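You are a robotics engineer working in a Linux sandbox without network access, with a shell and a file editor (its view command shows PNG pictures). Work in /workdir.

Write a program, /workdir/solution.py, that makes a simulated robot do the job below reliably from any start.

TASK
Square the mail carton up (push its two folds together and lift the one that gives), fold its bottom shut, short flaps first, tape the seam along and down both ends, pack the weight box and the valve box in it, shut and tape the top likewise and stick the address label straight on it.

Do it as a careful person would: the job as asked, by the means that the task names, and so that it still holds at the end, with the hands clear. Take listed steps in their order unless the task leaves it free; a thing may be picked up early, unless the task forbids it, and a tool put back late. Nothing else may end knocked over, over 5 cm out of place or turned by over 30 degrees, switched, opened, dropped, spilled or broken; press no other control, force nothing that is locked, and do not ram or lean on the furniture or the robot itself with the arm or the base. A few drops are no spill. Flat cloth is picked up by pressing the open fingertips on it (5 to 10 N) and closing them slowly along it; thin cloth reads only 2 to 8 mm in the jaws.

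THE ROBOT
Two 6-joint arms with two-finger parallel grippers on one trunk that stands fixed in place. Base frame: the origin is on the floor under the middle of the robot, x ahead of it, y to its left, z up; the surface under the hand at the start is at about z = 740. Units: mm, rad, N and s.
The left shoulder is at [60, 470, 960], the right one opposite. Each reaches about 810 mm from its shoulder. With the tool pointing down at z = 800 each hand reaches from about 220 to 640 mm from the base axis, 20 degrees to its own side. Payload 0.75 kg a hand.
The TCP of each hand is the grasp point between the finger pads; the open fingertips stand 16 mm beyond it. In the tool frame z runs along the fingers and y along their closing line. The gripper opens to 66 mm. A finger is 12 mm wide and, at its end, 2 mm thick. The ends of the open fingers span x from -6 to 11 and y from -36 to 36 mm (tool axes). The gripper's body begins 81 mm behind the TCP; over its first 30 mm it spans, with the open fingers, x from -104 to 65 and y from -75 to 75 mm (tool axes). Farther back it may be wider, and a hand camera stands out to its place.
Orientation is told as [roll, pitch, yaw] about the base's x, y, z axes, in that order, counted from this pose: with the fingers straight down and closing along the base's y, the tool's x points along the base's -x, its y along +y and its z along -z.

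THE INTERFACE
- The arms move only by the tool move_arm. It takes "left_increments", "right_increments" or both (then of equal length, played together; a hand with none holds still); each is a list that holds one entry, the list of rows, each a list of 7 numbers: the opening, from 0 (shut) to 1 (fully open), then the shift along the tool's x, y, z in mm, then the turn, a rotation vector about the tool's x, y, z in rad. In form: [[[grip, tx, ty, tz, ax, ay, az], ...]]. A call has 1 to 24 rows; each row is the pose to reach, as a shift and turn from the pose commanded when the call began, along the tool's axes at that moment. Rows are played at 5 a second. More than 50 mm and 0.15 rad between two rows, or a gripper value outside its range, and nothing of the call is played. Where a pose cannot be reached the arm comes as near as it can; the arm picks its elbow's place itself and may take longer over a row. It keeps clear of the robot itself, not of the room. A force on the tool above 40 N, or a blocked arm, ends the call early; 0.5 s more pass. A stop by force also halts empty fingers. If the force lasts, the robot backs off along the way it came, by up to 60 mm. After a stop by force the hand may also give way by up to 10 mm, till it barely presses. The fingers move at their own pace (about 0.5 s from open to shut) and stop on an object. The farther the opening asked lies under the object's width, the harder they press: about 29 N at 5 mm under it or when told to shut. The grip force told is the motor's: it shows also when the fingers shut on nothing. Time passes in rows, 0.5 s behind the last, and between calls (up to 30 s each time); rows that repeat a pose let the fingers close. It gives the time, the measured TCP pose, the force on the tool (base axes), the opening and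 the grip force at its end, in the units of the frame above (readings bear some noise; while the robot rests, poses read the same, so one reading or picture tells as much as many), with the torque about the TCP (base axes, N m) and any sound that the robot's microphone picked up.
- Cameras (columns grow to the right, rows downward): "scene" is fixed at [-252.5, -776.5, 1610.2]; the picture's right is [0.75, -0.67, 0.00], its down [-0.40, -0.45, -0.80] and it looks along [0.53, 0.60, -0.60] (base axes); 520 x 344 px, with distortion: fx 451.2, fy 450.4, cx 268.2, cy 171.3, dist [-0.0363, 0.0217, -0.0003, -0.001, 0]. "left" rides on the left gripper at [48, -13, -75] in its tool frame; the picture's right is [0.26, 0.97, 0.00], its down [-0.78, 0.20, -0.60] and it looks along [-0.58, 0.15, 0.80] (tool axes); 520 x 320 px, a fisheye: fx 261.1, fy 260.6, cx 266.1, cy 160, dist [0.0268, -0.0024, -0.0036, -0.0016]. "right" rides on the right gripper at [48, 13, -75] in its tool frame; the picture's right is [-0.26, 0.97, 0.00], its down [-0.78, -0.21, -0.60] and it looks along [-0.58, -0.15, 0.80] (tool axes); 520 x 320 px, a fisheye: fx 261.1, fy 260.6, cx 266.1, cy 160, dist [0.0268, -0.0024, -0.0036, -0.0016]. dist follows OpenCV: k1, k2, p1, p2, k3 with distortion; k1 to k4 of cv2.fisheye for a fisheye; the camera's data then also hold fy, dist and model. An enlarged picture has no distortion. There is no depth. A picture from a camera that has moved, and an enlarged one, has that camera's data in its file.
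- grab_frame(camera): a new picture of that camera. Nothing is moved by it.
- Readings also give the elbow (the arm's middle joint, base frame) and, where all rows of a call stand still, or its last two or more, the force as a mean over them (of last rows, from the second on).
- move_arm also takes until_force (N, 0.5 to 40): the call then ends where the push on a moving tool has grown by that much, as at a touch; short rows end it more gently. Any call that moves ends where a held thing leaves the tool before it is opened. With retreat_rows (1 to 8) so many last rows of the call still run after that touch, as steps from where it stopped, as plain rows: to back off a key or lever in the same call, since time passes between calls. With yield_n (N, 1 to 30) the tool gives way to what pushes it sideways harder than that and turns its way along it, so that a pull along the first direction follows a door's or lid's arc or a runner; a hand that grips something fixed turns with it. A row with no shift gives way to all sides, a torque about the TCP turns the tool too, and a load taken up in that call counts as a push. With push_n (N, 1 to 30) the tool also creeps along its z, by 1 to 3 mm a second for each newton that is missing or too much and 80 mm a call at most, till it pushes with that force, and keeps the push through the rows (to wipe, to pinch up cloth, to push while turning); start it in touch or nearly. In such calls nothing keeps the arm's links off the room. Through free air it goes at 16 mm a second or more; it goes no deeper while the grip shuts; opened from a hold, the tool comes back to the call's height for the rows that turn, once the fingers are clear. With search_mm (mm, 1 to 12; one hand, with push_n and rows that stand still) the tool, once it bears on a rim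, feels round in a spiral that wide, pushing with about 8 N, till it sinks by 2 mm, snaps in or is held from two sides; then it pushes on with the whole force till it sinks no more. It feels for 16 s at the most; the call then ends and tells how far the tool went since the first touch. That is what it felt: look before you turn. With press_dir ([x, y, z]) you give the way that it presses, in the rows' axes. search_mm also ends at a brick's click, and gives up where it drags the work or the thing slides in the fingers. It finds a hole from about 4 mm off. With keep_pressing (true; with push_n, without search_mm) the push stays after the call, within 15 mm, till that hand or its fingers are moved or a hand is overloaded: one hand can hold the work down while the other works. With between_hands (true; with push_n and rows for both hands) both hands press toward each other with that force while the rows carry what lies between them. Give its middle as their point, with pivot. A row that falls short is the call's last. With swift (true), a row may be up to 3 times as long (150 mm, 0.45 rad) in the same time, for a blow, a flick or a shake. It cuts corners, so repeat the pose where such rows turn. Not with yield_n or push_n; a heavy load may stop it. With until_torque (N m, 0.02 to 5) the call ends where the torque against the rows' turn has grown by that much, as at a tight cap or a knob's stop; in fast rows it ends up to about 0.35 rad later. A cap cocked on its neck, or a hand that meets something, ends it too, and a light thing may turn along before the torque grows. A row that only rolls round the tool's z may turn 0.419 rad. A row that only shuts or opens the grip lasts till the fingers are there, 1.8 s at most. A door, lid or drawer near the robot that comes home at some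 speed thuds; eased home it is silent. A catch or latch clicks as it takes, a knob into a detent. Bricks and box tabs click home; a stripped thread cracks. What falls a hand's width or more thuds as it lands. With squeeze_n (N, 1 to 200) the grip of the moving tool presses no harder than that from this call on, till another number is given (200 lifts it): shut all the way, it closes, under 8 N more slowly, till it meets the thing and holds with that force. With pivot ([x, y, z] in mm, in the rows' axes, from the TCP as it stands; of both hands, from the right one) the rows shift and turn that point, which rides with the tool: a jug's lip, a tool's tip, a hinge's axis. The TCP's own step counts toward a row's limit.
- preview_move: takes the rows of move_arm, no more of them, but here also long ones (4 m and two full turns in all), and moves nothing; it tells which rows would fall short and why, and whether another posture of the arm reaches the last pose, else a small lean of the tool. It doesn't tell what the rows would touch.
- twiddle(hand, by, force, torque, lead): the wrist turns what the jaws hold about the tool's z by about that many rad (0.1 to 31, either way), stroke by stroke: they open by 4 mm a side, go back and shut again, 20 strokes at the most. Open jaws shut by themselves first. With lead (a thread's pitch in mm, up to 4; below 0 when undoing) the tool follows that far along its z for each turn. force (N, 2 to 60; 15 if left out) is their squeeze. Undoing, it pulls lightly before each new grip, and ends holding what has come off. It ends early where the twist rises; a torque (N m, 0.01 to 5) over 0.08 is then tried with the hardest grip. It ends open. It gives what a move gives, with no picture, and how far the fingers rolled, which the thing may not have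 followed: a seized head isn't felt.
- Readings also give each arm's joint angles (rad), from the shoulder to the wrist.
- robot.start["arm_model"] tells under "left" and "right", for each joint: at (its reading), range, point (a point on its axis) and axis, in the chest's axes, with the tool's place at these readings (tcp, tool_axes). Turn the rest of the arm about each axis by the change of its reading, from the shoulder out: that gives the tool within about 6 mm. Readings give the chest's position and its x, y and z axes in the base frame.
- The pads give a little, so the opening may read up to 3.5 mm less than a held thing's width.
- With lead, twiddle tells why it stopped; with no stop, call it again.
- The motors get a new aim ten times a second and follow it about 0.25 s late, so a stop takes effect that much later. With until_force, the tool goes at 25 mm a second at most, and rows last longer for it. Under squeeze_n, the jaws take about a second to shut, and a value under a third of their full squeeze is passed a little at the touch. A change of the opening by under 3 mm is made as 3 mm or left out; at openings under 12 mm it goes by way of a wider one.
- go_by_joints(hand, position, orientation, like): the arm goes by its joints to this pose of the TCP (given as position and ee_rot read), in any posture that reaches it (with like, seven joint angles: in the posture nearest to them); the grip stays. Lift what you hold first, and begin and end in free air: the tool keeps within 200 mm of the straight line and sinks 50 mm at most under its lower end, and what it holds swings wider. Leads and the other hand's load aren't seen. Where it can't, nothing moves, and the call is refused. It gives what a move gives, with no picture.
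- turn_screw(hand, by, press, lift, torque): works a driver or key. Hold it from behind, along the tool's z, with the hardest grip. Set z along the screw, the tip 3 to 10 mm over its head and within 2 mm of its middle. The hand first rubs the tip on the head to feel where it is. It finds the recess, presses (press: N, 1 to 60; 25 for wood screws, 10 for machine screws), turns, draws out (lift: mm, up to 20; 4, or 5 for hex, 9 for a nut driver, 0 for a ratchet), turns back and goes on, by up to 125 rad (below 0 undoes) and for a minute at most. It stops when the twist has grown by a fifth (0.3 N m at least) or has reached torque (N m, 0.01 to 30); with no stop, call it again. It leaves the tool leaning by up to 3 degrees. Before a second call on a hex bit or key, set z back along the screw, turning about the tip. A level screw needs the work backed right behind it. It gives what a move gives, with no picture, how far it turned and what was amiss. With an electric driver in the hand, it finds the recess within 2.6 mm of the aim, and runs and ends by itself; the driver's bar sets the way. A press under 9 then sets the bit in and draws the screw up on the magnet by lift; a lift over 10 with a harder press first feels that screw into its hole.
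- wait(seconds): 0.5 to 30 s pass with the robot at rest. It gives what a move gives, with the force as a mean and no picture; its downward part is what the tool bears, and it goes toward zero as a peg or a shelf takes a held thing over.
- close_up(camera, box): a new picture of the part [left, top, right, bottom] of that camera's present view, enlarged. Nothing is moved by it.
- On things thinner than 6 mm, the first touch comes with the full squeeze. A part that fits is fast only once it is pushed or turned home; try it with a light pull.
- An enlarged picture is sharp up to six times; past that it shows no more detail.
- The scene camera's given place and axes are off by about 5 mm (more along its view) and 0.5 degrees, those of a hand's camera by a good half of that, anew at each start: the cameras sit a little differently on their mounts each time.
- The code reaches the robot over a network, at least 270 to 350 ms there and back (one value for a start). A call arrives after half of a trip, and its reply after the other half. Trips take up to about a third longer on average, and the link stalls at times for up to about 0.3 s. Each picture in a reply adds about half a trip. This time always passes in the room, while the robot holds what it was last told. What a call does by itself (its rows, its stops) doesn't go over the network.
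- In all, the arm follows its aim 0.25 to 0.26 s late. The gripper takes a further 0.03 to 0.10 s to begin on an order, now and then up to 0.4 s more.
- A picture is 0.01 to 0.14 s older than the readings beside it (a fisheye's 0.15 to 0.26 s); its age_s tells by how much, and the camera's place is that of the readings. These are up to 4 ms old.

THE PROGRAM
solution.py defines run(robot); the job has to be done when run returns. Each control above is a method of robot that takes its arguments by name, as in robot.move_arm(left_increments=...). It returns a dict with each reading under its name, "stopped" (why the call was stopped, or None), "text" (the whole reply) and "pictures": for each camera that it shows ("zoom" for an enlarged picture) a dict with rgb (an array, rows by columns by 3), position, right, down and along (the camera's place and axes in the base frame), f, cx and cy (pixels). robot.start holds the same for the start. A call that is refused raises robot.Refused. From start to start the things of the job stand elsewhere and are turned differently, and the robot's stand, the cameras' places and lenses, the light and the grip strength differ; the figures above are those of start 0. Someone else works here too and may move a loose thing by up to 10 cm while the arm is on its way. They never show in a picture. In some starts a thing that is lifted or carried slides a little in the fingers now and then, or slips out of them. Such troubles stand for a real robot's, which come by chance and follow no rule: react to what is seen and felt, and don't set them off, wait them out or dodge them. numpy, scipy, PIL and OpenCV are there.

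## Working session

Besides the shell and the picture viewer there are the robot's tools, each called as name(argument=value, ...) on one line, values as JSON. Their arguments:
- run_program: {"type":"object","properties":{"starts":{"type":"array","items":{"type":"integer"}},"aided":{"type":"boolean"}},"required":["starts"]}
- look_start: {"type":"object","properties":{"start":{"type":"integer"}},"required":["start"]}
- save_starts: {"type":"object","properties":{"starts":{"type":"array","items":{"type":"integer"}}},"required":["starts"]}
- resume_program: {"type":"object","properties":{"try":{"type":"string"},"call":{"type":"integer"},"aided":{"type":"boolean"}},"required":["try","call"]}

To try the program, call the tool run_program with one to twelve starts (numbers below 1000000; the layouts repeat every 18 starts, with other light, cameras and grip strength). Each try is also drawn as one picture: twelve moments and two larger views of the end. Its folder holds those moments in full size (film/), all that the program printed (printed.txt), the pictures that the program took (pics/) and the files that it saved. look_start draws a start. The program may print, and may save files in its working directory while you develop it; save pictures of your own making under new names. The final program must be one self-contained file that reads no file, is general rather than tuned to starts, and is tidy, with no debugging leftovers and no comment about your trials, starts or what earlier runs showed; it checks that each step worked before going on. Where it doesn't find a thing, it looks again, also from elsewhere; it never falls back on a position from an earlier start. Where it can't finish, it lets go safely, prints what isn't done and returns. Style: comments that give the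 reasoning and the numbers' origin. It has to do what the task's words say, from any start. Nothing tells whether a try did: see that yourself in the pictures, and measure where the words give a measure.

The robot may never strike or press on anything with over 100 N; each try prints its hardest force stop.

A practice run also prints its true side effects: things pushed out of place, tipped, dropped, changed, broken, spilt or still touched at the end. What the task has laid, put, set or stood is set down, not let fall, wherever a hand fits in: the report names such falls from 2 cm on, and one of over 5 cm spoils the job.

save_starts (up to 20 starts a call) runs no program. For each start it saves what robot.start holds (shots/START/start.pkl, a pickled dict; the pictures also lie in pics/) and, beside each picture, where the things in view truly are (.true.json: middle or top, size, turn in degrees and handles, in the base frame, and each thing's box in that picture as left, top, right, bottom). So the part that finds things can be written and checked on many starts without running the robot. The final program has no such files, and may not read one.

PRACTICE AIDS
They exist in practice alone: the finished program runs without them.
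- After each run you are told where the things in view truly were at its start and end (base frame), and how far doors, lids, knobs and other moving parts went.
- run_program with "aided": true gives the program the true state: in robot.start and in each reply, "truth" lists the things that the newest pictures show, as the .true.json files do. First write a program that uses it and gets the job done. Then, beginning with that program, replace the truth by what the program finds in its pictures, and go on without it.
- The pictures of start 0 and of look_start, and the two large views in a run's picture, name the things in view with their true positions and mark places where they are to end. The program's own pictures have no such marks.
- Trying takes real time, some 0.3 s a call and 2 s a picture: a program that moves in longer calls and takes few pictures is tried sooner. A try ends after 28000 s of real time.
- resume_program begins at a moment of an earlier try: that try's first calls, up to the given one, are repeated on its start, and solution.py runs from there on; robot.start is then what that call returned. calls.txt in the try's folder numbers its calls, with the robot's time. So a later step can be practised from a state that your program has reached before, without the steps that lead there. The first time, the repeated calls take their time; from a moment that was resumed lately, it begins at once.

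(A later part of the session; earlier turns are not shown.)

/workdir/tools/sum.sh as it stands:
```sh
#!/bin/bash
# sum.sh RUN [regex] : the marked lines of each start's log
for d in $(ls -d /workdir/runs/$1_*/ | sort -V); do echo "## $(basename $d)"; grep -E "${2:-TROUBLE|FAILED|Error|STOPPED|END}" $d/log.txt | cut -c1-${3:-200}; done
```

run_program(starts=[127,129,131,133,134,135,137,138,139,140,141,143], aided=true)

```text
start 127: the program ran to its end; ended at 1511 s after 641 calls; force stops 0; side effects: none; picture: runs/099_start127/film.png
truly, at the start (base frame, mm): mail carton middle [390.0, -115.0, 742.0], turned -90.0 degrees; weight box middle [392.0, 224.0, 758.0], turned 154.0 degrees; mail carton inside top [345.0, -115.0, 828.0], turned -90.0 degrees; valve box middle [342.0, 80.0, 760.0], turned 106.0 degrees; address label middle [515.0, 130.0, 815.0], turned -90.0 degrees; label feeder middle [541.0, 130.0, 777.0], turned -90.0 degrees; mail carton left bottom flap middle [300.0, -80.0, 749.0], turned to 0.0 degrees (shut 90.0, open 0.0); mail carton left wall middle [390.0, -80.0, 749.0], turned to 2.0 degrees (shut 90.0, open 0.0); mail carton front bottom flap middle [296.0, -115.0, 742.0], turned to 0.0 degrees (shut 90.0, open 0.0); mail carton back bottom flap middle [296.0, -285.0, 752.0], turned to 0.0 degrees (shut 90.0, open 0.0); mail carton back wall middle [390.0, -285.0, 752.0], turned to 178.0 degrees (shut 90.0, open 0.0); mail carton left top flap middle [480.0, -80.0, 749.0], turned to 0.0 degrees (shut 90.0, open 0.0); mail carton front top flap middle [484.0, -115.0, 742.0], turned to 0.0 degrees (shut 90.0, open 0.0); mail carton back top flap middle [484.0, -285.0, 752.0], turned to 0.0 degrees (shut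 90.0, open 0.0)
truly, at the end (base frame, mm): mail carton middle [495.0, -156.0, 792.0], turned -62.0 degrees; address label middle [376.0, -213.0, 845.0], turned -153.0 degrees; red tape gun middle [374.0, -558.0, 769.0], turned 9.0 degrees; mail carton right top flap middle [455.0, -264.0, 837.0], turned to 93.4 degrees (shut 90.0, open 0.0); mail carton right wall middle [474.0, -303.0, 792.0], turned to 91.1 degrees (shut 90.0, open 0.0); mail carton back top flap middle [378.0, -213.0, 843.0], turned to 90.3 degrees (shut 90.0, open 0.0); mail carton back wall middle [340.0, -233.0, 792.0], turned to 88.9 degrees (shut 90.0, open 0.0)
truly, parts that move: mail carton left bottom flap turns from 90 (shut) to 0 (open) degrees: 0 at the start, 0 to 147.1 on the way, 89.7 at the end; mail carton left wall turns from 90 (shut) to 0 (open) degrees: 2 at the start, 2 to 134.8 on the way, 91.1 at the end; mail carton front bottom flap turns from 90 (shut) to 0 (open) degrees: 0 at the start, 0 to 90.4 on the way, 90 at the end; mail carton back bottom flap turns from 90 (shut) to 0 (open) degrees: 0 at the start, 0 to 90.3 on the way, 90 at the end; mail carton back wall turns from 90 (shut) to 0 (open) degrees: 178 at the start, 45.2 to 178 on the way, 88.9 at the end; mail carton left top flap turns from 90 (shut) to 0 (open) degrees: 0 at the start, 0 to 147.1 on the way, 91.1 at the end; mail carton front top flap turns from 90 (shut) to 0 (open) degrees: 0 at the start, -41.3 to 90.4 on the way, 90.4 at the end; mail carton back top flap turns from 90 (shut) to 0 (open) degrees: 0 at the start, -43.3 to 90.4 on the way, 90.3 at the end
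Trouble: an arm was stopped on its way.

start 129: the program ran to its end; ended at 1448 s after 638 calls; force stops 0; side effects: none; picture: runs/099_start129/film.png
truly, at the start (base frame, mm): mail carton middle [390.0, -115.0, 742.0], turned -90.0 degrees; weight box middle [420.0, 183.0, 758.0], turned -107.0 degrees; mail carton inside top [345.0, -115.0, 828.0], turned -90.0 degrees; valve box middle [277.0, 147.0, 760.0], turned 64.0 degrees; address label middle [515.0, 130.0, 815.0], turned -90.0 degrees; mail carton back wall middle [390.0, -285.0, 752.0], turned to 178.0 degrees (shut 90.0, open 0.0); mail carton left wall middle [390.0, -80.0, 749.0], turned to 2.0 degrees (shut 90.0, open 0.0); mail carton back bottom flap middle [296.0, -285.0, 752.0], turned to 0.0 degrees (shut 90.0, open 0.0); mail carton front bottom flap middle [296.0, -115.0, 742.0], turned to 0.0 degrees (shut 90.0, open 0.0); mail carton left bottom flap middle [300.0, -80.0, 749.0], turned to 0.0 degrees (shut 90.0, open 0.0); mail carton right wall middle [390.0, -320.0, 745.0], turned to 2.0 degrees (shut 90.0, open 0.0); mail carton back top flap middle [484.0, -285.0, 752.0], turned to 0.0 degrees (shut 90.0, open 0.0); mail carton front top flap middle [484.0, -115.0, 742.0], turned to 0.0 degrees (shut 90.0, open 0.0); mail carton left top flap middle [480.0, -80.0, 749.0], turned to 0.0 degrees (shut 90.0, open 0.0); mail carton right bottom flap middle [300.0, -320.0, 745.0], turned to -0.0 degrees (shut 90.0, open 0.0); label feeder middle [541.0, 130.0, 777.0], turned -90.0 degrees
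truly, at the end (base frame, mm): mail carton middle [496.0, -157.0, 792.0], turned -63.0 degrees; address label middle [458.0, -175.0, 845.0], turned -153.0 degrees; red tape gun middle [370.0, -560.0, 769.0], turned 9.0 degrees; mail carton right top flap middle [454.0, -268.0, 837.0], turned to 93.2 degrees (shut 90.0, open 0.0); mail carton right wall middle [474.0, -306.0, 792.0], turned to 88.8 degrees (shut 90.0, open 0.0); mail carton back top flap middle [381.0, -218.0, 843.0], turned to 90.3 degrees (shut 90.0, open 0.0); mail carton back wall middle [342.0, -237.0, 792.0], turned to 91.2 degrees (shut 90.0, open 0.0)
truly, parts that move: mail carton back wall turns from 90 (shut) to 0 (open) degrees: 178 at the start, 46 to 178 on the way, 91.2 at the end; mail carton left wall turns from 90 (shut) to 0 (open) degrees: 2 at the start, 2 to 134 on the way, 88.8 at the end; mail carton back bottom flap turns from 90 (shut) to 0 (open) degrees: 0 at the start, 0 to 90.4 on the way, 90 at the end; mail carton front bottom flap turns from 90 (shut) to 0 (open) degrees: 0 at the start, 0 to 90.5 on the way, 90 at the end; mail carton left bottom flap turns from 90 (shut) to 0 (open) degrees: 0 at the start, 0 to 147.2 on the way, 89.7 at the end; mail carton right wall turns from 90 (shut) to 0 (open) degrees: 2 at the start, 2 to 134 on the way, 88.8 at the end; mail carton back top flap turns from 90 (shut) to 0 (open) degrees: 0 at the start, -43.7 to 90.4 on the way, 90.3 at the end; mail carton front top flap turns from 90 (shut) to 0 (open) degrees: 0 at the start, -40 to 90.4 on the way, 90.3 at the end
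Trouble: the weight box has moved.

start 131: the program ran to its end; ended at 1459 s after 639 calls; force stops 0; side effects: none; picture: runs/099_start131/film.png
truly, at the start (base frame, mm): mail carton middle [380.0, -94.0, 742.0], turned -75.0 degrees; weight box middle [400.0, 222.0, 758.0], turned -134.0 degrees; mail carton inside top [337.0, -105.0, 828.0], turned -75.0 degrees; valve box middle [362.0, 101.0, 760.0], turned 174.0 degrees; address label middle [637.0, 123.0, 815.0], turned -117.0 degrees; mail carton left bottom flap middle [284.0, -83.0, 749.0], turned to 0.0 degrees (shut 90.0, open 0.0); mail carton front bottom flap middle [289.0, -118.0, 742.0], turned to 0.0 degrees (shut 90.0, open 0.0); mail carton left wall middle [371.0, -60.0, 749.0], turned to 2.0 degrees (shut 90.0, open 0.0); mail carton left top flap middle [458.0, -37.0, 749.0], turned to 0.0 degrees (shut 90.0, open 0.0); mail carton back bottom flap middle [333.0, -282.0, 752.0], turned to 0.0 degrees (shut 90.0, open 0.0); mail carton front top flap middle [471.0, -69.0, 742.0], turned to 0.0 degrees (shut 90.0, open 0.0); mail carton back wall middle [424.0, -258.0, 752.0], turned to 178.0 degrees (shut 90.0, open 0.0); label feeder middle [660.0, 111.0, 777.0], turned -117.0 degrees; mail carton back top flap middle [515.0, -234.0, 752.0], turned to 0.0 degrees (shut 90.0, open 0.0)
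truly, at the end (base frame, mm): mail carton middle [499.0, -158.0, 792.0], turned -63.0 degrees; address label middle [463.0, -174.0, 845.0], turned -153.0 degrees; red tape gun middle [535.0, -582.0, 769.0], turned 10.0 degrees; mail carton right top flap middle [458.0, -268.0, 837.0], turned to 93.2 degrees (shut 90.0, open 0.0); mail carton right wall middle [478.0, -307.0, 792.0], turned to 89.9 degrees (shut 90.0, open 0.0); mail carton back top flap middle [383.0, -218.0, 843.0], turned to 90.4 degrees (shut 90.0, open 0.0); mail carton back wall middle [345.0, -238.0, 792.0], turned to 90.1 degrees (shut 90.0, open 0.0)
truly, parts that move: mail carton left bottom flap turns from 90 (shut) to 0 (open) degrees: 0 at the start, 0 to 146.7 on the way, 89.7 at the end; mail carton front bottom flap turns from 90 (shut) to 0 (open) degrees: 0 at the start, -1.4 to 90.7 on the way, 90 at the end; mail carton left wall turns from 90 (shut) to 0 (open) degrees: 2 at the start, 2 to 133.1 on the way, 89.9 at the end; mail carton left top flap turns from 90 (shut) to 0 (open) degrees: 0 at the start, 0 to 147.4 on the way, 92.5 at the end; mail carton back bottom flap turns from 90 (shut) to 0 (open) degrees: 0 at the start, -1.4 to 90.7 on the way, 90 at the end; mail carton front top flap turns from 90 (shut) to 0 (open) degrees: 0 at the start, -38.6 to 90.5 on the way, 90.4 at the end; mail carton back wall turns from 90 (shut) to 0 (open) degrees: 178 at the start, 46.9 to 178 on the way, 90.1 at the end; mail carton back top flap turns from 90 (shut) to 0 (open) degrees: 0 at the start, -41.4 to 90.5 on the way, 90.4 at the end
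Trouble: the valve box has moved.

start 133: the program ran to its end; ended at 1406 s after 616 calls; force stops 0; side effects: none; picture: runs/099_start133/film.png
truly, at the start (base frame, mm): mail carton middle [413.0, -110.0, 742.0], turned -93.0 degrees; weight box middle [408.0, 106.0, 758.0], turned 16.0 degrees; mail carton inside top [369.0, -108.0, 828.0], turned -93.0 degrees; valve box middle [266.0, 86.0, 760.0], turned -86.0 degrees; address label middle [528.0, 152.0, 815.0], turned -94.0 degrees; mail carton back wall middle [405.0, -280.0, 752.0], turned to 178.0 degrees (shut 90.0, open 0.0); mail carton back bottom flap middle [311.0, -275.0, 752.0], turned to 0.0 degrees (shut 90.0, open 0.0); mail carton front bottom flap middle [320.0, -105.0, 742.0], turned to 0.0 degrees (shut 90.0, open 0.0); mail carton left wall middle [415.0, -75.0, 749.0], turned to 2.0 degrees (shut 90.0, open 0.0); mail carton left bottom flap middle [325.0, -70.0, 749.0], turned to 0.0 degrees (shut 90.0, open 0.0); mail carton back top flap middle [499.0, -284.0, 752.0], turned to 0.0 degrees (shut 90.0, open 0.0); mail carton front top flap middle [507.0, -115.0, 742.0], turned to 0.0 degrees (shut 90.0, open 0.0); mail carton left top flap middle [505.0, -79.0, 749.0], turned to 0.0 degrees (shut 90.0, open 0.0); label feeder middle [554.0, 150.0, 777.0], turned -94.0 degrees; red tape gun middle [419.0, -546.0, 769.0], turned 23.0 degrees; leaflet middle [764.0, -230.0, 873.0], turned -104.0 degrees
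truly, at the end (base frame, mm): mail carton middle [498.0, -153.0, 792.0], turned -64.0 degrees; address label middle [462.0, -173.0, 845.0], turned -154.0 degrees; red tape gun middle [428.0, -547.0, 769.0], turned 21.0 degrees; mail carton right top flap middle [455.0, -265.0, 837.0], turned to 92.8 degrees (shut 90.0, open 0.0); mail carton right wall middle [475.0, -303.0, 792.0], turned to 87.9 degrees (shut 90.0, open 0.0); mail carton back top flap middle [384.0, -216.0, 843.0], turned to 90.3 degrees (shut 90.0, open 0.0); mail carton back wall middle [345.0, -235.0, 792.0], turned to 92.1 degrees (shut 90.0, open 0.0); label feeder middle [554.0, 150.0, 777.0], turned -94.0 degrees
truly, parts that move: mail carton back wall turns from 90 (shut) to 0 (open) degrees: 178 at the start, 45.4 to 178 on the way, 92.1 at the end; mail carton back bottom flap turns from 90 (shut) to 0 (open) degrees: 0 at the start, 0 to 90.4 on the way, 90 at the end; mail carton front bottom flap turns from 90 (shut) to 0 (open) degrees: 0 at the start, 0 to 90.3 on the way, 90.1 at the end; mail carton left wall turns from 90 (shut) to 0 (open) degrees: 2 at the start, 2 to 134.6 on the way, 87.9 at the end; mail carton left bottom flap turns from 90 (shut) to 0 (open) degrees: 0 at the start, 0 to 147 on the way, 89.7 at the end; mail carton back top flap turns from 90 (shut) to 0 (open) degrees: 0 at the start, -43.6 to 90.4 on the way, 90.3 at the end; mail carton front top flap turns from 90 (shut) to 0 (open) degrees: 0 at the start, -42.6 to 90.3 on the way, 90.3 at the end; mail carton left top flap turns from 90 (shut) to 0 (open) degrees: 0 at the start, 0 to 146.6 on the way, 90 at the end

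start 134: the program ran to its end; ended at 2200 s after 896 calls; force stops 0; side effects: none; picture: runs/099_start134/film.png
truly, at the start (base frame, mm): mail carton middle [442.0, -198.0, 742.0], turned -65.0 degrees; weight box middle [445.0, 63.0, 758.0], turned -62.0 degrees; mail carton inside top [402.0, -217.0, 828.0], turned -65.0 degrees; valve box middle [324.0, 25.0, 760.0], turned -70.0 degrees; address label middle [585.0, 51.0, 815.0], turned -75.0 degrees; mail carton left bottom flap middle [346.0, -204.0, 749.0], turned to 0.0 degrees (shut 90.0, open 0.0); mail carton front bottom flap middle [357.0, -238.0, 742.0], turned to 0.0 degrees (shut 90.0, open 0.0); mail carton left wall middle [427.0, -166.0, 749.0], turned to 2.0 degrees (shut 90.0, open 0.0); mail carton left top flap middle [509.0, -128.0, 749.0], turned to 0.0 degrees (shut 90.0, open 0.0); label feeder middle [610.0, 58.0, 777.0], turned -75.0 degrees; mail carton back bottom flap middle [429.0, -392.0, 752.0], turned to 0.0 degrees (shut 90.0, open 0.0); mail carton front top flap middle [527.0, -159.0, 742.0], turned to 0.0 degrees (shut 90.0, open 0.0); mail carton back wall middle [514.0, -352.0, 752.0], turned to 178.0 degrees (shut 90.0, open 0.0); mail carton right bottom flap middle [447.0, -422.0, 745.0], turned to -0.0 degrees (shut 90.0, open 0.0); mail carton right wall middle [529.0, -384.0, 745.0], turned to 2.0 degrees (shut 90.0, open 0.0); mail carton back top flap middle [599.0, -313.0, 752.0], turned to 0.0 degrees (shut 90.0, open 0.0)
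truly, at the end (base frame, mm): mail carton middle [488.0, -154.0, 792.0], turned -63.0 degrees; address label middle [372.0, -216.0, 845.0], turned -153.0 degrees; red tape gun middle [457.0, -613.0, 769.0], turned -7.0 degrees; mail carton right top flap middle [447.0, -267.0, 837.0], turned to 93.1 degrees (shut 90.0, open 0.0); mail carton right wall middle [468.0, -305.0, 792.0], turned to 88.0 degrees (shut 90.0, open 0.0); mail carton back top flap middle [375.0, -219.0, 843.0], turned to 90.3 degrees (shut 90.0, open 0.0); mail carton back wall middle [336.0, -239.0, 792.0], turned to 92.0 degrees (shut 90.0, open 0.0); mail carton front top flap middle [449.0, -174.0, 843.0], turned to 90.2 degrees (shut 90.0, open 0.0)
truly, parts that move: mail carton left bottom flap turns from 90 (shut) to 0 (open) degrees: 0 at the start, 0 to 147.3 on the way, 89.7 at the end; mail carton front bottom flap turns from 90 (shut) to 0 (open) degrees: 0 at the start, 0 to 90.3 on the way, 90 at the end; mail carton left wall turns from 90 (shut) to 0 (open) degrees: 2 at the start, 2 to 134.4 on the way, 88 at the end; mail carton left top flap turns from 90 (shut) to 0 (open) degrees: 0 at the start, 0 to 147.1 on the way, 90.2 at the end; mail carton back bottom flap turns from 90 (shut) to 0 (open) degrees: 0 at the start, 0 to 90.4 on the way, 90 at the end; mail carton front top flap turns from 90 (shut) to 0 (open) degrees: 0 at the start, -43.2 to 90.3 on the way, 90.2 at the end; mail carton back wall turns from 90 (shut) to 0 (open) degrees: 178 at the start, 45.6 to 178 on the way, 92 at the end; mail carton right bottom flap turns from 90 (shut) to 0 (open) degrees: -0 at the start, -0 to 153 on the way, 89.7 at the end
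Trouble: the weight box has moved.
Trouble: an arm was stopped on its way.
Trouble: the tape did not take all along.
Trouble: an arm was stopped on its way.
Trouble: an arm was stopped on its way.

start 135: the program ran to its end; ended at 1513 s after 640 calls; force stops 0; side effects: none; picture: runs/099_start135/film.png
truly, at the start (base frame, mm): mail carton middle [372.0, -240.0, 742.0], turned -91.0 degrees; weight box middle [263.0, 119.0, 758.0], turned -79.0 degrees; mail carton inside top [327.0, -240.0, 828.0], turned -91.0 degrees; valve box middle [293.0, -25.0, 760.0], turned 91.0 degrees; address label middle [487.0, 9.0, 815.0], turned -58.0 degrees; mail carton back wall middle [370.0, -410.0, 752.0], turned to 178.0 degrees (shut 90.0, open 0.0); mail carton back bottom flap middle [276.0, -409.0, 752.0], turned to 0.0 degrees (shut 90.0, open 0.0); label feeder middle [509.0, 23.0, 777.0], turned -58.0 degrees; mail carton right wall middle [370.0, -445.0, 745.0], turned to 2.0 degrees (shut 90.0, open 0.0); mail carton front bottom flap middle [278.0, -239.0, 742.0], turned to 0.0 degrees (shut 90.0, open 0.0); mail carton right bottom flap middle [280.0, -444.0, 745.0], turned to -0.0 degrees (shut 90.0, open 0.0); mail carton left wall middle [372.0, -205.0, 749.0], turned to 2.0 degrees (shut 90.0, open 0.0); mail carton back top flap middle [464.0, -411.0, 752.0], turned to 0.0 degrees (shut 90.0, open 0.0); mail carton left bottom flap middle [282.0, -204.0, 749.0], turned to 0.0 degrees (shut 90.0, open 0.0); mail carton right top flap middle [460.0, -446.0, 745.0], turned to -0.0 degrees (shut 90.0, open 0.0); mail carton front top flap middle [466.0, -241.0, 742.0], turned to 0.0 degrees (shut 90.0, open 0.0)
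truly, at the end (base frame, mm): mail carton middle [480.0, -169.0, 792.0], turned -62.0 degrees; address label middle [364.0, -227.0, 845.0], turned -152.0 degrees; red tape gun middle [468.0, -686.0, 769.0], turned 17.0 degrees; mail carton right top flap middle [440.0, -278.0, 838.0], turned to 91.7 degrees (shut 90.0, open 0.0); mail carton right wall middle [459.0, -317.0, 792.0], turned to 90.4 degrees (shut 90.0, open 0.0); mail carton back top flap middle [364.0, -228.0, 843.0], turned to 90.3 degrees (shut 90.0, open 0.0); mail carton back wall middle [326.0, -248.0, 792.0], turned to 89.6 degrees (shut 90.0, open 0.0); mail carton front top flap middle [442.0, -189.0, 843.0], turned to 90.3 degrees (shut 90.0, open 0.0)
truly, parts that move: mail carton back wall turns from 90 (shut) to 0 (open) degrees: 178 at the start, 46.1 to 178 on the way, 89.6 at the end; mail carton back bottom flap turns from 90 (shut) to 0 (open) degrees: 0 at the start, 0 to 90.4 on the way, 90 at the end; mail carton right wall turns from 90 (shut) to 0 (open) degrees: 2 at the start, 2 to 133.9 on the way, 90.4 at the end; mail carton front bottom flap turns from 90 (shut) to 0 (open) degrees: 0 at the start, 0 to 90.5 on the way, 90 at the end; mail carton right bottom flap turns from 90 (shut) to 0 (open) degrees: -0 at the start, -0.1 to 153.5 on the way, 89.9 at the end; mail carton left wall turns from 90 (shut) to 0 (open) degrees: 2 at the start, 2 to 133.9 on the way, 90.4 at the end; mail carton back top flap turns from 90 (shut) to 0 (open) degrees: 0 at the start, -42.9 to 90.4 on the way, 90.3 at the end; mail carton left bottom flap turns from 90 (shut) to 0 (open) degrees: 0 at the start, 0 to 147.8 on the way, 89.7 at the end

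start 137: the program ran to its end; ended at 1889 s after 787 calls; force stops 0; side effects: none; picture: runs/099_start137/film.png
truly, at the start (base frame, mm): mail carton middle [374.0, -161.0, 742.0], turned -71.0 degrees; weight box middle [400.0, 108.0, 758.0], turned -105.0 degrees; mail carton inside top [332.0, -176.0, 828.0], turned -71.0 degrees; valve box middle [284.0, 93.0, 760.0], turned -54.0 degrees; address label middle [502.0, 153.0, 815.0], turned -82.0 degrees; mail carton left wall middle [362.0, -128.0, 749.0], turned to 2.0 degrees (shut 90.0, open 0.0); mail carton left bottom flap middle [277.0, -158.0, 749.0], turned to 0.0 degrees (shut 90.0, open 0.0); mail carton left top flap middle [447.0, -98.0, 749.0], turned to 0.0 degrees (shut 90.0, open 0.0); mail carton front bottom flap middle [285.0, -192.0, 742.0], turned to 0.0 degrees (shut 90.0, open 0.0); mail carton front top flap middle [462.0, -130.0, 742.0], turned to 0.0 degrees (shut 90.0, open 0.0); mail carton back wall middle [430.0, -321.0, 752.0], turned to 178.0 degrees (shut 90.0, open 0.0); mail carton back bottom flap middle [342.0, -352.0, 752.0], turned to 0.0 degrees (shut 90.0, open 0.0); mail carton back top flap middle [519.0, -290.0, 752.0], turned to 0.0 degrees (shut 90.0, open 0.0); leaflet middle [710.0, -152.0, 873.0], turned -79.0 degrees; label feeder middle [528.0, 157.0, 777.0], turned -82.0 degrees
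truly, at the end (base frame, mm): mail carton middle [498.0, -153.0, 792.0], turned -62.0 degrees; address label middle [382.0, -211.0, 845.0], turned -152.0 degrees; red tape gun middle [448.0, -578.0, 769.0], turned 13.0 degrees; mail carton right top flap middle [458.0, -262.0, 837.0], turned to 93.3 degrees (shut 90.0, open 0.0); mail carton right wall middle [478.0, -300.0, 792.0], turned to 90.7 degrees (shut 90.0, open 0.0); mail carton back top flap middle [381.0, -212.0, 843.0], turned to 90.3 degrees (shut 90.0, open 0.0); mail carton back wall middle [343.0, -232.0, 792.0], turned to 89.3 degrees (shut 90.0, open 0.0); label feeder middle [528.0, 157.0, 777.0], turned -82.0 degrees
truly, parts that move: mail carton left wall turns from 90 (shut) to 0 (open) degrees: 2 at the start, 2 to 135 on the way, 90.7 at the end; mail carton left bottom flap turns from 90 (shut) to 0 (open) degrees: 0 at the start, 0 to 147.7 on the way, 89.7 at the end; mail carton left top flap turns from 90 (shut) to 0 (open) degrees: 0 at the start, 0 to 147.6 on the way, 91.4 at the end; mail carton front bottom flap turns from 90 (shut) to 0 (open) degrees: 0 at the start, 0 to 90.6 on the way, 90 at the end; mail carton front top flap turns from 90 (shut) to 0 (open) degrees: 0 at the start, -44.2 to 90.4 on the way, 90.4 at the end; mail carton back wall turns from 90 (shut) to 0 (open) degrees: 178 at the start, 45 to 178 on the way, 89.3 at the end; mail carton back bottom flap turns from 90 (shut) to 0 (open) degrees: 0 at the start, -0.3 to 90.4 on the way, 90 at the end; mail carton back top flap turns from 90 (shut) to 0 (open) degrees: 0 at the start, -42.9 to 90.4 on the way, 90.3 at the end
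Trouble: the tape did not take all along.
Trouble: an arm was stopped on its way.

start 138: the program ran to its end; ended at 1485 s after 619 calls; force stops 0; side effects: none; picture: runs/099_start138/film.png
truly, at the start (base frame, mm): mail carton middle [464.0, -117.0, 742.0], turned -92.0 degrees; weight box middle [445.0, 105.0, 758.0], turned -110.0 degrees; mail carton inside top [419.0, -115.0, 828.0], turned -92.0 degrees; valve box middle [322.0, 81.0, 760.0], turned -76.0 degrees; address label middle [576.0, 208.0, 815.0], turned -75.0 degrees; mail carton front bottom flap middle [370.0, -114.0, 742.0], turned to 0.0 degrees (shut 90.0, open 0.0); mail carton left bottom flap middle [375.0, -79.0, 749.0], turned to 0.0 degrees (shut 90.0, open 0.0); mail carton left wall middle [465.0, -82.0, 749.0], turned to 2.0 degrees (shut 90.0, open 0.0); mail carton back bottom flap middle [365.0, -284.0, 752.0], turned to 0.0 degrees (shut 90.0, open 0.0); mail carton back wall middle [458.0, -286.0, 752.0], turned to 178.0 degrees (shut 90.0, open 0.0); mail carton left top flap middle [555.0, -84.0, 749.0], turned to 0.0 degrees (shut 90.0, open 0.0); mail carton front top flap middle [557.0, -120.0, 742.0], turned to 0.0 degrees (shut 90.0, open 0.0); mail carton back top flap middle [552.0, -289.0, 752.0], turned to 0.0 degrees (shut 90.0, open 0.0); label feeder middle [602.0, 215.0, 777.0], turned -75.0 degrees; red tape gun middle [456.0, -529.0, 769.0], turned 22.0 degrees
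truly, at the end (base frame, mm): mail carton middle [497.0, -151.0, 792.0], turned -63.0 degrees; address label middle [457.0, -170.0, 845.0], turned -153.0 degrees; red tape gun middle [466.0, -530.0, 769.0], turned 20.0 degrees; mail carton right top flap middle [456.0, -262.0, 837.0], turned to 93.1 degrees (shut 90.0, open 0.0); mail carton right wall middle [476.0, -300.0, 792.0], turned to 89.4 degrees (shut 90.0, open 0.0); mail carton back top flap middle [381.0, -213.0, 843.0], turned to 90.3 degrees (shut 90.0, open 0.0); mail carton back wall middle [343.0, -233.0, 792.0], turned to 90.6 degrees (shut 90.0, open 0.0); label feeder middle [602.0, 215.0, 777.0], turned -75.0 degrees
truly, parts that move: mail carton front bottom flap turns from 90 (shut) to 0 (open) degrees: 0 at the start, 0 to 90.5 on the way, 90 at the end; mail carton left bottom flap turns from 90 (shut) to 0 (open) degrees: 0 at the start, 0 to 147.1 on the way, 89.7 at the end; mail carton left wall turns from 90 (shut) to 0 (open) degrees: 2 at the start, 2 to 133.3 on the way, 89.4 at the end; mail carton back bottom flap turns from 90 (shut) to 0 (open) degrees: 0 at the start, 0 to 90.5 on the way, 90 at the end; mail carton back wall turns from 90 (shut) to 0 (open) degrees: 178 at the start, 46.7 to 178 on the way, 90.6 at the end; mail carton left top flap turns from 90 (shut) to 0 (open) degrees: 0 at the start, 0 to 147.5 on the way, 91.6 at the end; mail carton front top flap turns from 90 (shut) to 0 (open) degrees: 0 at the start, -41.9 to 90.4 on the way, 90.4 at the end; mail carton back top flap turns from 90 (shut) to 0 (open) degrees: 0 at the start, -43.4 to 90.5 on the way, 90.3 at the end

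start 139: the program ran to its end; ended at 1904 s after 792 calls; force stops 0; side effects: none; picture: runs/099_start139/film.png
truly, at the start (base frame, mm): mail carton middle [414.0, 18.0, 742.0], turned -109.0 degrees; weight box middle [336.0, 238.0, 758.0], turned -97.0 degrees; mail carton inside top [372.0, 32.0, 828.0], turned -109.0 degrees; valve box middle [222.0, 144.0, 760.0], turned -97.0 degrees; address label middle [439.0, 237.0, 815.0], turned -67.0 degrees; mail carton back wall middle [360.0, -143.0, 752.0], turned to 178.0 degrees (shut 90.0, open 0.0); mail carton back bottom flap middle [271.0, -113.0, 752.0], turned to 0.0 degrees (shut 90.0, open 0.0); label feeder middle [463.0, 247.0, 777.0], turned -67.0 degrees; mail carton front bottom flap middle [325.0, 48.0, 742.0], turned to 0.0 degrees (shut 90.0, open 0.0); mail carton left wall middle [425.0, 52.0, 749.0], turned to 2.0 degrees (shut 90.0, open 0.0); mail carton left bottom flap middle [340.0, 80.0, 749.0], turned to 0.0 degrees (shut 90.0, open 0.0); mail carton back top flap middle [449.0, -173.0, 752.0], turned to 0.0 degrees (shut 90.0, open 0.0); mail carton front top flap middle [503.0, -12.0, 742.0], turned to 0.0 degrees (shut 90.0, open 0.0); mail carton left top flap middle [510.0, 23.0, 749.0], turned to 0.0 degrees (shut 90.0, open 0.0); red tape gun middle [337.0, -403.0, 769.0], turned 17.0 degrees; leaflet middle [750.0, -130.0, 873.0], turned -91.0 degrees
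truly, at the end (base frame, mm): mail carton middle [460.0, -147.0, 792.0], turned -74.0 degrees; address label middle [415.0, -162.0, 845.0], turned -164.0 degrees; red tape gun middle [337.0, -404.0, 769.0], turned 17.0 degrees; label feeder middle [463.0, 247.0, 777.0], turned -68.0 degrees; mail carton right wall middle [410.0, -289.0, 792.0], turned to 89.3 degrees (shut 90.0, open 0.0); mail carton right top flap middle [398.0, -248.0, 837.0], turned to 92.8 degrees (shut 90.0, open 0.0); mail carton back top flap middle [335.0, -184.0, 843.0], turned to 90.3 degrees (shut 90.0, open 0.0); mail carton back wall middle [293.0, -196.0, 792.0], turned to 90.7 degrees (shut 90.0, open 0.0)
truly, parts that move: mail carton back wall turns from 90 (shut) to 0 (open) degrees: 178 at the start, 46.4 to 178 on the way, 90.7 at the end; mail carton back bottom flap turns from 90 (shut) to 0 (open) degrees: 0 at the start, 0 to 90.4 on the way, 90 at the end; mail carton front bottom flap turns from 90 (shut) to 0 (open) degrees: 0 at the start, 0 to 90.5 on the way, 90 at the end; mail carton left wall turns from 90 (shut) to 0 (open) degrees: 2 at the start, 2 to 133.6 on the way, 89.3 at the end; mail carton left bottom flap turns from 90 (shut) to 0 (open) degrees: 0 at the start, 0 to 146.9 on the way, 89.7 at the end; mail carton back top flap turns from 90 (shut) to 0 (open) degrees: 0 at the start, -43.4 to 90.4 on the way, 90.3 at the end; mail carton front top flap turns from 90 (shut) to 0 (open) degrees: 0 at the start, -39.7 to 90.4 on the way, 90.3 at the end; mail carton left top flap turns from 90 (shut) to 0 (open) degrees: 0 at the start, 0 to 147.1 on the way, 91 at the end

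start 140: the program ran to its end; ended at 1559 s after 669 calls; force stops 0; side effects: none; picture: runs/099_start140/film.png
truly, at the start (base frame, mm): mail carton middle [474.0, -75.0, 742.0], turned -88.0 degrees; weight box middle [413.0, 220.0, 758.0], turned -70.0 degrees; mail carton inside top [429.0, -77.0, 828.0], turned -88.0 degrees; valve box middle [265.0, 31.0, 760.0], turned -89.0 degrees; address label middle [541.0, 166.0, 815.0], turned -106.0 degrees; mail carton left bottom flap middle [382.0, -43.0, 749.0], turned to 0.0 degrees (shut 90.0, open 0.0); label feeder middle [566.0, 159.0, 777.0], turned -106.0 degrees; mail carton front bottom flap middle [380.0, -79.0, 742.0], turned to 0.0 degrees (shut 90.0, open 0.0); mail carton left wall middle [472.0, -40.0, 749.0], turned to 2.0 degrees (shut 90.0, open 0.0); mail carton back bottom flap middle [387.0, -248.0, 752.0], turned to 0.0 degrees (shut 90.0, open 0.0); mail carton left top flap middle [562.0, -36.0, 749.0], turned to 0.0 degrees (shut 90.0, open 0.0); mail carton right bottom flap middle [393.0, -283.0, 745.0], turned to -0.0 degrees (shut 90.0, open 0.0); mail carton back wall middle [481.0, -244.0, 752.0], turned to 178.0 degrees (shut 90.0, open 0.0); mail carton front top flap middle [568.0, -71.0, 742.0], turned to 0.0 degrees (shut 90.0, open 0.0); mail carton right wall middle [482.0, -280.0, 745.0], turned to 2.0 degrees (shut 90.0, open 0.0)
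truly, at the end (base frame, mm): mail carton middle [496.0, -153.0, 792.0], turned -62.0 degrees; address label middle [378.0, -214.0, 845.0], turned -152.0 degrees; red tape gun middle [489.0, -429.0, 769.0], turned -9.0 degrees; mail carton right top flap middle [456.0, -263.0, 838.0], turned to 91.8 degrees (shut 90.0, open 0.0); mail carton right wall middle [476.0, -301.0, 792.0], turned to 89.8 degrees (shut 90.0, open 0.0); mail carton back top flap middle [381.0, -214.0, 843.0], turned to 90.3 degrees (shut 90.0, open 0.0); mail carton back wall middle [343.0, -234.0, 792.0], turned to 90.2 degrees (shut 90.0, open 0.0); label feeder middle [566.0, 159.0, 777.0], turned -106.0 degrees
truly, parts that move: mail carton left bottom flap turns from 90 (shut) to 0 (open) degrees: 0 at the start, 0 to 147.4 on the way, 89.7 at the end; mail carton front bottom flap turns from 90 (shut) to 0 (open) degrees: 0 at the start, 0 to 90.5 on the way, 90 at the end; mail carton left wall turns from 90 (shut) to 0 (open) degrees: 2 at the start, 2 to 132.2 on the way, 89.8 at the end; mail carton back bottom flap turns from 90 (shut) to 0 (open) degrees: 0 at the start, 0 to 90.5 on the way, 90 at the end; mail carton left top flap turns from 90 (shut) to 0 (open) degrees: 0 at the start, 0 to 147.6 on the way, 90.8 at the end; mail carton right bottom flap turns from 90 (shut) to 0 (open) degrees: -0 at the start, -0 to 153.6 on the way, 90 at the end; mail carton back wall turns from 90 (shut) to 0 (open) degrees: 178 at the start, 47.8 to 178 on the way, 90.2 at the end; mail carton front top flap turns from 90 (shut) to 0 (open) degrees: 0 at the start, -43.1 to 90.4 on the way, 90.3 at the end

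start 141: the program ran to its end; ended at 1634 s after 686 calls; force stops 0; side effects: none; picture: runs/099_start141/film.png
truly, at the start (base frame, mm): mail carton middle [440.0, -15.0, 742.0], turned -90.0 degrees; weight box middle [448.0, 301.0, 758.0], turned 141.0 degrees; mail carton inside top [395.0, -15.0, 828.0], turned -90.0 degrees; valve box middle [328.0, 313.0, 760.0], turned 105.0 degrees; address label middle [565.0, 230.0, 815.0], turned -90.0 degrees; mail carton left bottom flap middle [350.0, 20.0, 749.0], turned to 0.0 degrees (shut 90.0, open 0.0); mail carton front bottom flap middle [346.0, -15.0, 742.0], turned to 0.0 degrees (shut 90.0, open 0.0); mail carton back bottom flap middle [346.0, -185.0, 752.0], turned to 0.0 degrees (shut 90.0, open 0.0); mail carton left wall middle [440.0, 20.0, 749.0], turned to 2.0 degrees (shut 90.0, open 0.0); mail carton right bottom flap middle [350.0, -220.0, 745.0], turned to -0.0 degrees (shut 90.0, open 0.0); mail carton back wall middle [440.0, -185.0, 752.0], turned to 178.0 degrees (shut 90.0, open 0.0); label feeder middle [591.0, 230.0, 777.0], turned -90.0 degrees; mail carton right wall middle [440.0, -220.0, 745.0], turned to 2.0 degrees (shut 90.0, open 0.0); mail carton left top flap middle [530.0, 20.0, 749.0], turned to 0.0 degrees (shut 90.0, open 0.0); mail carton front top flap middle [534.0, -15.0, 742.0], turned to 0.0 degrees (shut 90.0, open 0.0); mail carton back top flap middle [534.0, -185.0, 752.0], turned to 0.0 degrees (shut 90.0, open 0.0)
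truly, at the end (base frame, mm): mail carton middle [491.0, -154.0, 792.0], turned -60.0 degrees; address label middle [375.0, -220.0, 845.0], turned -151.0 degrees; red tape gun middle [414.0, -457.0, 769.0], turned 10.0 degrees; mail carton right top flap middle [454.0, -268.0, 837.0], turned to 92.9 degrees (shut 90.0, open 0.0); mail carton right wall middle [476.0, -305.0, 792.0], turned to 88.3 degrees (shut 90.0, open 0.0); mail carton back top flap middle [380.0, -222.0, 843.0], turned to 90.3 degrees (shut 90.0, open 0.0); mail carton back wall middle [342.0, -244.0, 792.0], turned to 91.7 degrees (shut 90.0, open 0.0); label feeder middle [591.0, 230.0, 777.0], turned -90.0 degrees
truly, parts that move: mail carton left bottom flap turns from 90 (shut) to 0 (open) degrees: 0 at the start, 0 to 147 on the way, 89.7 at the end; mail carton front bottom flap turns from 90 (shut) to 0 (open) degrees: 0 at the start, 0 to 90.5 on the way, 90 at the end; mail carton back bottom flap turns from 90 (shut) to 0 (open) degrees: 0 at the start, -0.1 to 90.4 on the way, 90 at the end; mail carton left wall turns from 90 (shut) to 0 (open) degrees: 2 at the start, 2 to 133.1 on the way, 88.3 at the end; mail carton right bottom flap turns from 90 (shut) to 0 (open) degrees: -0 at the start, -0 to 153.2 on the way, 89.8 at the end; mail carton back wall turns from 90 (shut) to 0 (open) degrees: 178 at the start, 46.9 to 178 on the way, 91.7 at the end; mail carton right wall turns from 90 (shut) to 0 (open) degrees: 2 at the start, 2 to 133.1 on the way, 88.3 at the end; mail carton left top flap turns from 90 (shut) to 0 (open) degrees: 0 at the start, 0 to 146.7 on the way, 90.3 at the end

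start 143: the program ran to its end; ended at 1731 s after 717 calls; force stops 0; side effects: none; picture: runs/099_start143/film.png
truly, at the start (base frame, mm): mail carton middle [381.0, -145.0, 742.0], turned -53.0 degrees; weight box middle [376.0, 64.0, 758.0], turned 58.0 degrees; mail carton inside top [346.0, -172.0, 828.0], turned -53.0 degrees; valve box middle [257.0, 77.0, 760.0], turned 102.0 degrees; address label middle [541.0, 78.0, 815.0], turned -89.0 degrees; mail carton left top flap middle [433.0, -63.0, 749.0], turned to 0.0 degrees (shut 90.0, open 0.0); mail carton back bottom flap middle [407.0, -337.0, 752.0], turned to 0.0 degrees (shut 90.0, open 0.0); mail carton front bottom flap middle [306.0, -201.0, 742.0], turned to 0.0 degrees (shut 90.0, open 0.0); mail carton left bottom flap middle [288.0, -170.0, 749.0], turned to 0.0 degrees (shut 90.0, open 0.0); label feeder middle [567.0, 79.0, 777.0], turned -89.0 degrees; mail carton back wall middle [483.0, -281.0, 752.0], turned to 178.0 degrees (shut 90.0, open 0.0); mail carton right bottom flap middle [431.0, -363.0, 745.0], turned to -0.0 degrees (shut 90.0, open 0.0); mail carton left wall middle [360.0, -117.0, 749.0], turned to 2.0 degrees (shut 90.0, open 0.0); mail carton front top flap middle [457.0, -89.0, 742.0], turned to 0.0 degrees (shut 90.0, open 0.0); mail carton right wall middle [504.0, -310.0, 745.0], turned to 2.0 degrees (shut 90.0, open 0.0); mail carton back top flap middle [558.0, -225.0, 752.0], turned to 0.0 degrees (shut 90.0, open 0.0)
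truly, at the end (base frame, mm): mail carton middle [494.0, -156.0, 792.0], turned -60.0 degrees; address label middle [379.0, -219.0, 845.0], turned -152.0 degrees; red tape gun middle [484.0, -540.0, 769.0], turned 36.0 degrees; mail carton right top flap middle [458.0, -266.0, 837.0], turned to 93.4 degrees (shut 90.0, open 0.0); mail carton right wall middle [479.0, -304.0, 792.0], turned to 91.0 degrees (shut 90.0, open 0.0); mail carton back top flap middle [379.0, -218.0, 843.0], turned to 90.3 degrees (shut 90.0, open 0.0); mail carton back wall middle [342.0, -240.0, 792.0], turned to 89.0 degrees (shut 90.0, open 0.0)
truly, parts that move: mail carton left top flap turns from 90 (shut) to 0 (open) degrees: 0 at the start, 0 to 147.4 on the way, 91.1 at the end; mail carton back bottom flap turns from 90 (shut) to 0 (open) degrees: 0 at the start, 0 to 90.4 on the way, 90 at the end; mail carton front bottom flap turns from 90 (shut) to 0 (open) degrees: 0 at the start, 0 to 90.4 on the way, 90 at the end; mail carton left bottom flap turns from 90 (shut) to 0 (open) degrees: 0 at the start, 0 to 146.9 on the way, 89.7 at the end; mail carton back wall turns from 90 (shut) to 0 (open) degrees: 178 at the start, 45.1 to 178 on the way, 89 at the end; mail carton right bottom flap turns from 90 (shut) to 0 (open) degrees: -0 at the start, -0 to 153.3 on the way, 89.8 at the end; mail carton left wall turns from 90 (shut) to 0 (open) degrees: 2 at the start, 2 to 134.9 on the way, 91 at the end; mail carton front top flap turns from 90 (shut) to 0 (open) degrees: 0 at the start, -40.1 to 90.4 on the way, 90.4 at the end
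Trouble: the valve box has moved.
Trouble: the carton did not slide along.
```

```bash
cd /workdir; bash tools/sum.sh 099 'TROUBLE|STOPPED|tape lies' 210
```

```text
## 099_start127
@ tape lies True
421 995 put_inside:163/follow:32 r[292 -3 875] e[0 0 0] F[-2 -4 -2] g12.8 STOPPED stopped in row 8 (right hand): the held thing left the tool; the commanded pose is now the
@ TROUBLE an arm was stopped on its way ['pack:137', 'put_inside:163', 'follow:32', 'move:-1323', 'play:-1368', 'go_on:-1354'] 
@ tape lies True
## 099_start129
@ TROUBLE the weight box has moved ['clear_boxes:133', 'carry:111', 'take_box:66', 'close_in:49', 'glance:-46'] 
@ tape lies True
@ tape lies True
## 099_start131
@ tape lies True
@ TROUBLE the valve box has moved ['pack:137', 'put_inside:162', 'take_box:66', 'close_in:49', 'glance:-46'] 
@ tape lies True
## 099_start133
@ tape lies True
@ tape lies True
## 099_start134
@ tape lies True
@ TROUBLE the weight box has moved ['pack:137', 'put_inside:159', 'carry:111', 'take_box:66', 'close_in:49', 'glance:-46'] 
420 1024 take_box:71/follow:32 r[315 15 799] e[0 0 0] F[-2 -4 0] g15.1 STOPPED stopped in row 4 (right hand): the held thing left the tool; the commanded pose is now the
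@ TROUBLE an arm was stopped on its way ['pack:137', 'put_inside:162', 'take_box:71', 'follow:32', 'move:-1323', 'play:-1368', 'go_on:-1354'] 
@ tape lies False
@ TROUBLE the tape did not take all along ['seal:536', 'check:-1610'] 
649 1568 tape:510/follow:32 l[468 -86 803] e[0 0 0] F[-3 2 1] g0.0 STOPPED stopped in row 21 (left hand): the held thing left the tool; the commanded pose is now the | K[410 -199 792] y29 t90 bb90 bt90 fb90 ft9
@ TROUBLE an arm was stopped on its way ['seal:530', 'tape:510', 'follow:32', 'move:-1323', 'play:-1368', 'go_on:-1354'] 
650 1570 recover:695/back_out:660 r[456 -259 1047] e[0 0 0] F[1 2 1] g22.4 STOPPED stopped in row 1 (left hand): the held thing left the tool; the commanded pose is now the
753 1829 tape:518/follow:32 l[479 -97 856] e[0 0 0] F[-6 4 0] g0.0 r[384 -112 1100] e[0 0 0] F[-5 -7 -8] g21.8 ROLL[12 120 114] ax[2 -1] est[3 116 113] STOPPED stopped in row 9 (left hand): the held thing left 
@ TROUBLE an arm was stopped on its way ['seal:530', 'tape:518', 'follow:32', 'move:-1323', 'play:-1368', 'go_on:-1354'] 
@ tape lies True
## 099_start135
@ tape lies True
@ tape lies True
## 099_start137
@ tape lies False
@ TROUBLE the tape did not take all along ['seal:536', 'check:-1610'] 
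383 943 tape:518/follow:32 l[462 -112 944] e[0 0 0] F[7 -6 2] g0.0 r[374 -128 1191] e[0 0 0] F[-3 -4 -7] g21.8 ROLL[16 124 123] ax[2 -1] est[8 116 123] STOPPED stopped in row 7 (left hand): the held thing left 
@ TROUBLE an arm was stopped on its way ['seal:530', 'tape:518', 'follow:32', 'move:-1323', 'play:-1368', 'go_on:-1354'] 
@ tape lies True
@ tape lies True
## 099_start138
@ tape lies True
@ tape lies True
## 099_start139
@ tape lies True
@ tape lies True
## 099_start140
@ tape lies True
@ tape lies True
## 099_start141
@ tape lies True
@ tape lies True
## 099_start143
@ TROUBLE the valve box has moved ['clear_boxes:133', 'carry:111', 'take_box:66', 'close_in:49', 'glance:-46'] 
@ TROUBLE the carton did not slide along ['lay_out:260', 'check:-1610'] 
@ tape lies True
@ tape lies True
```

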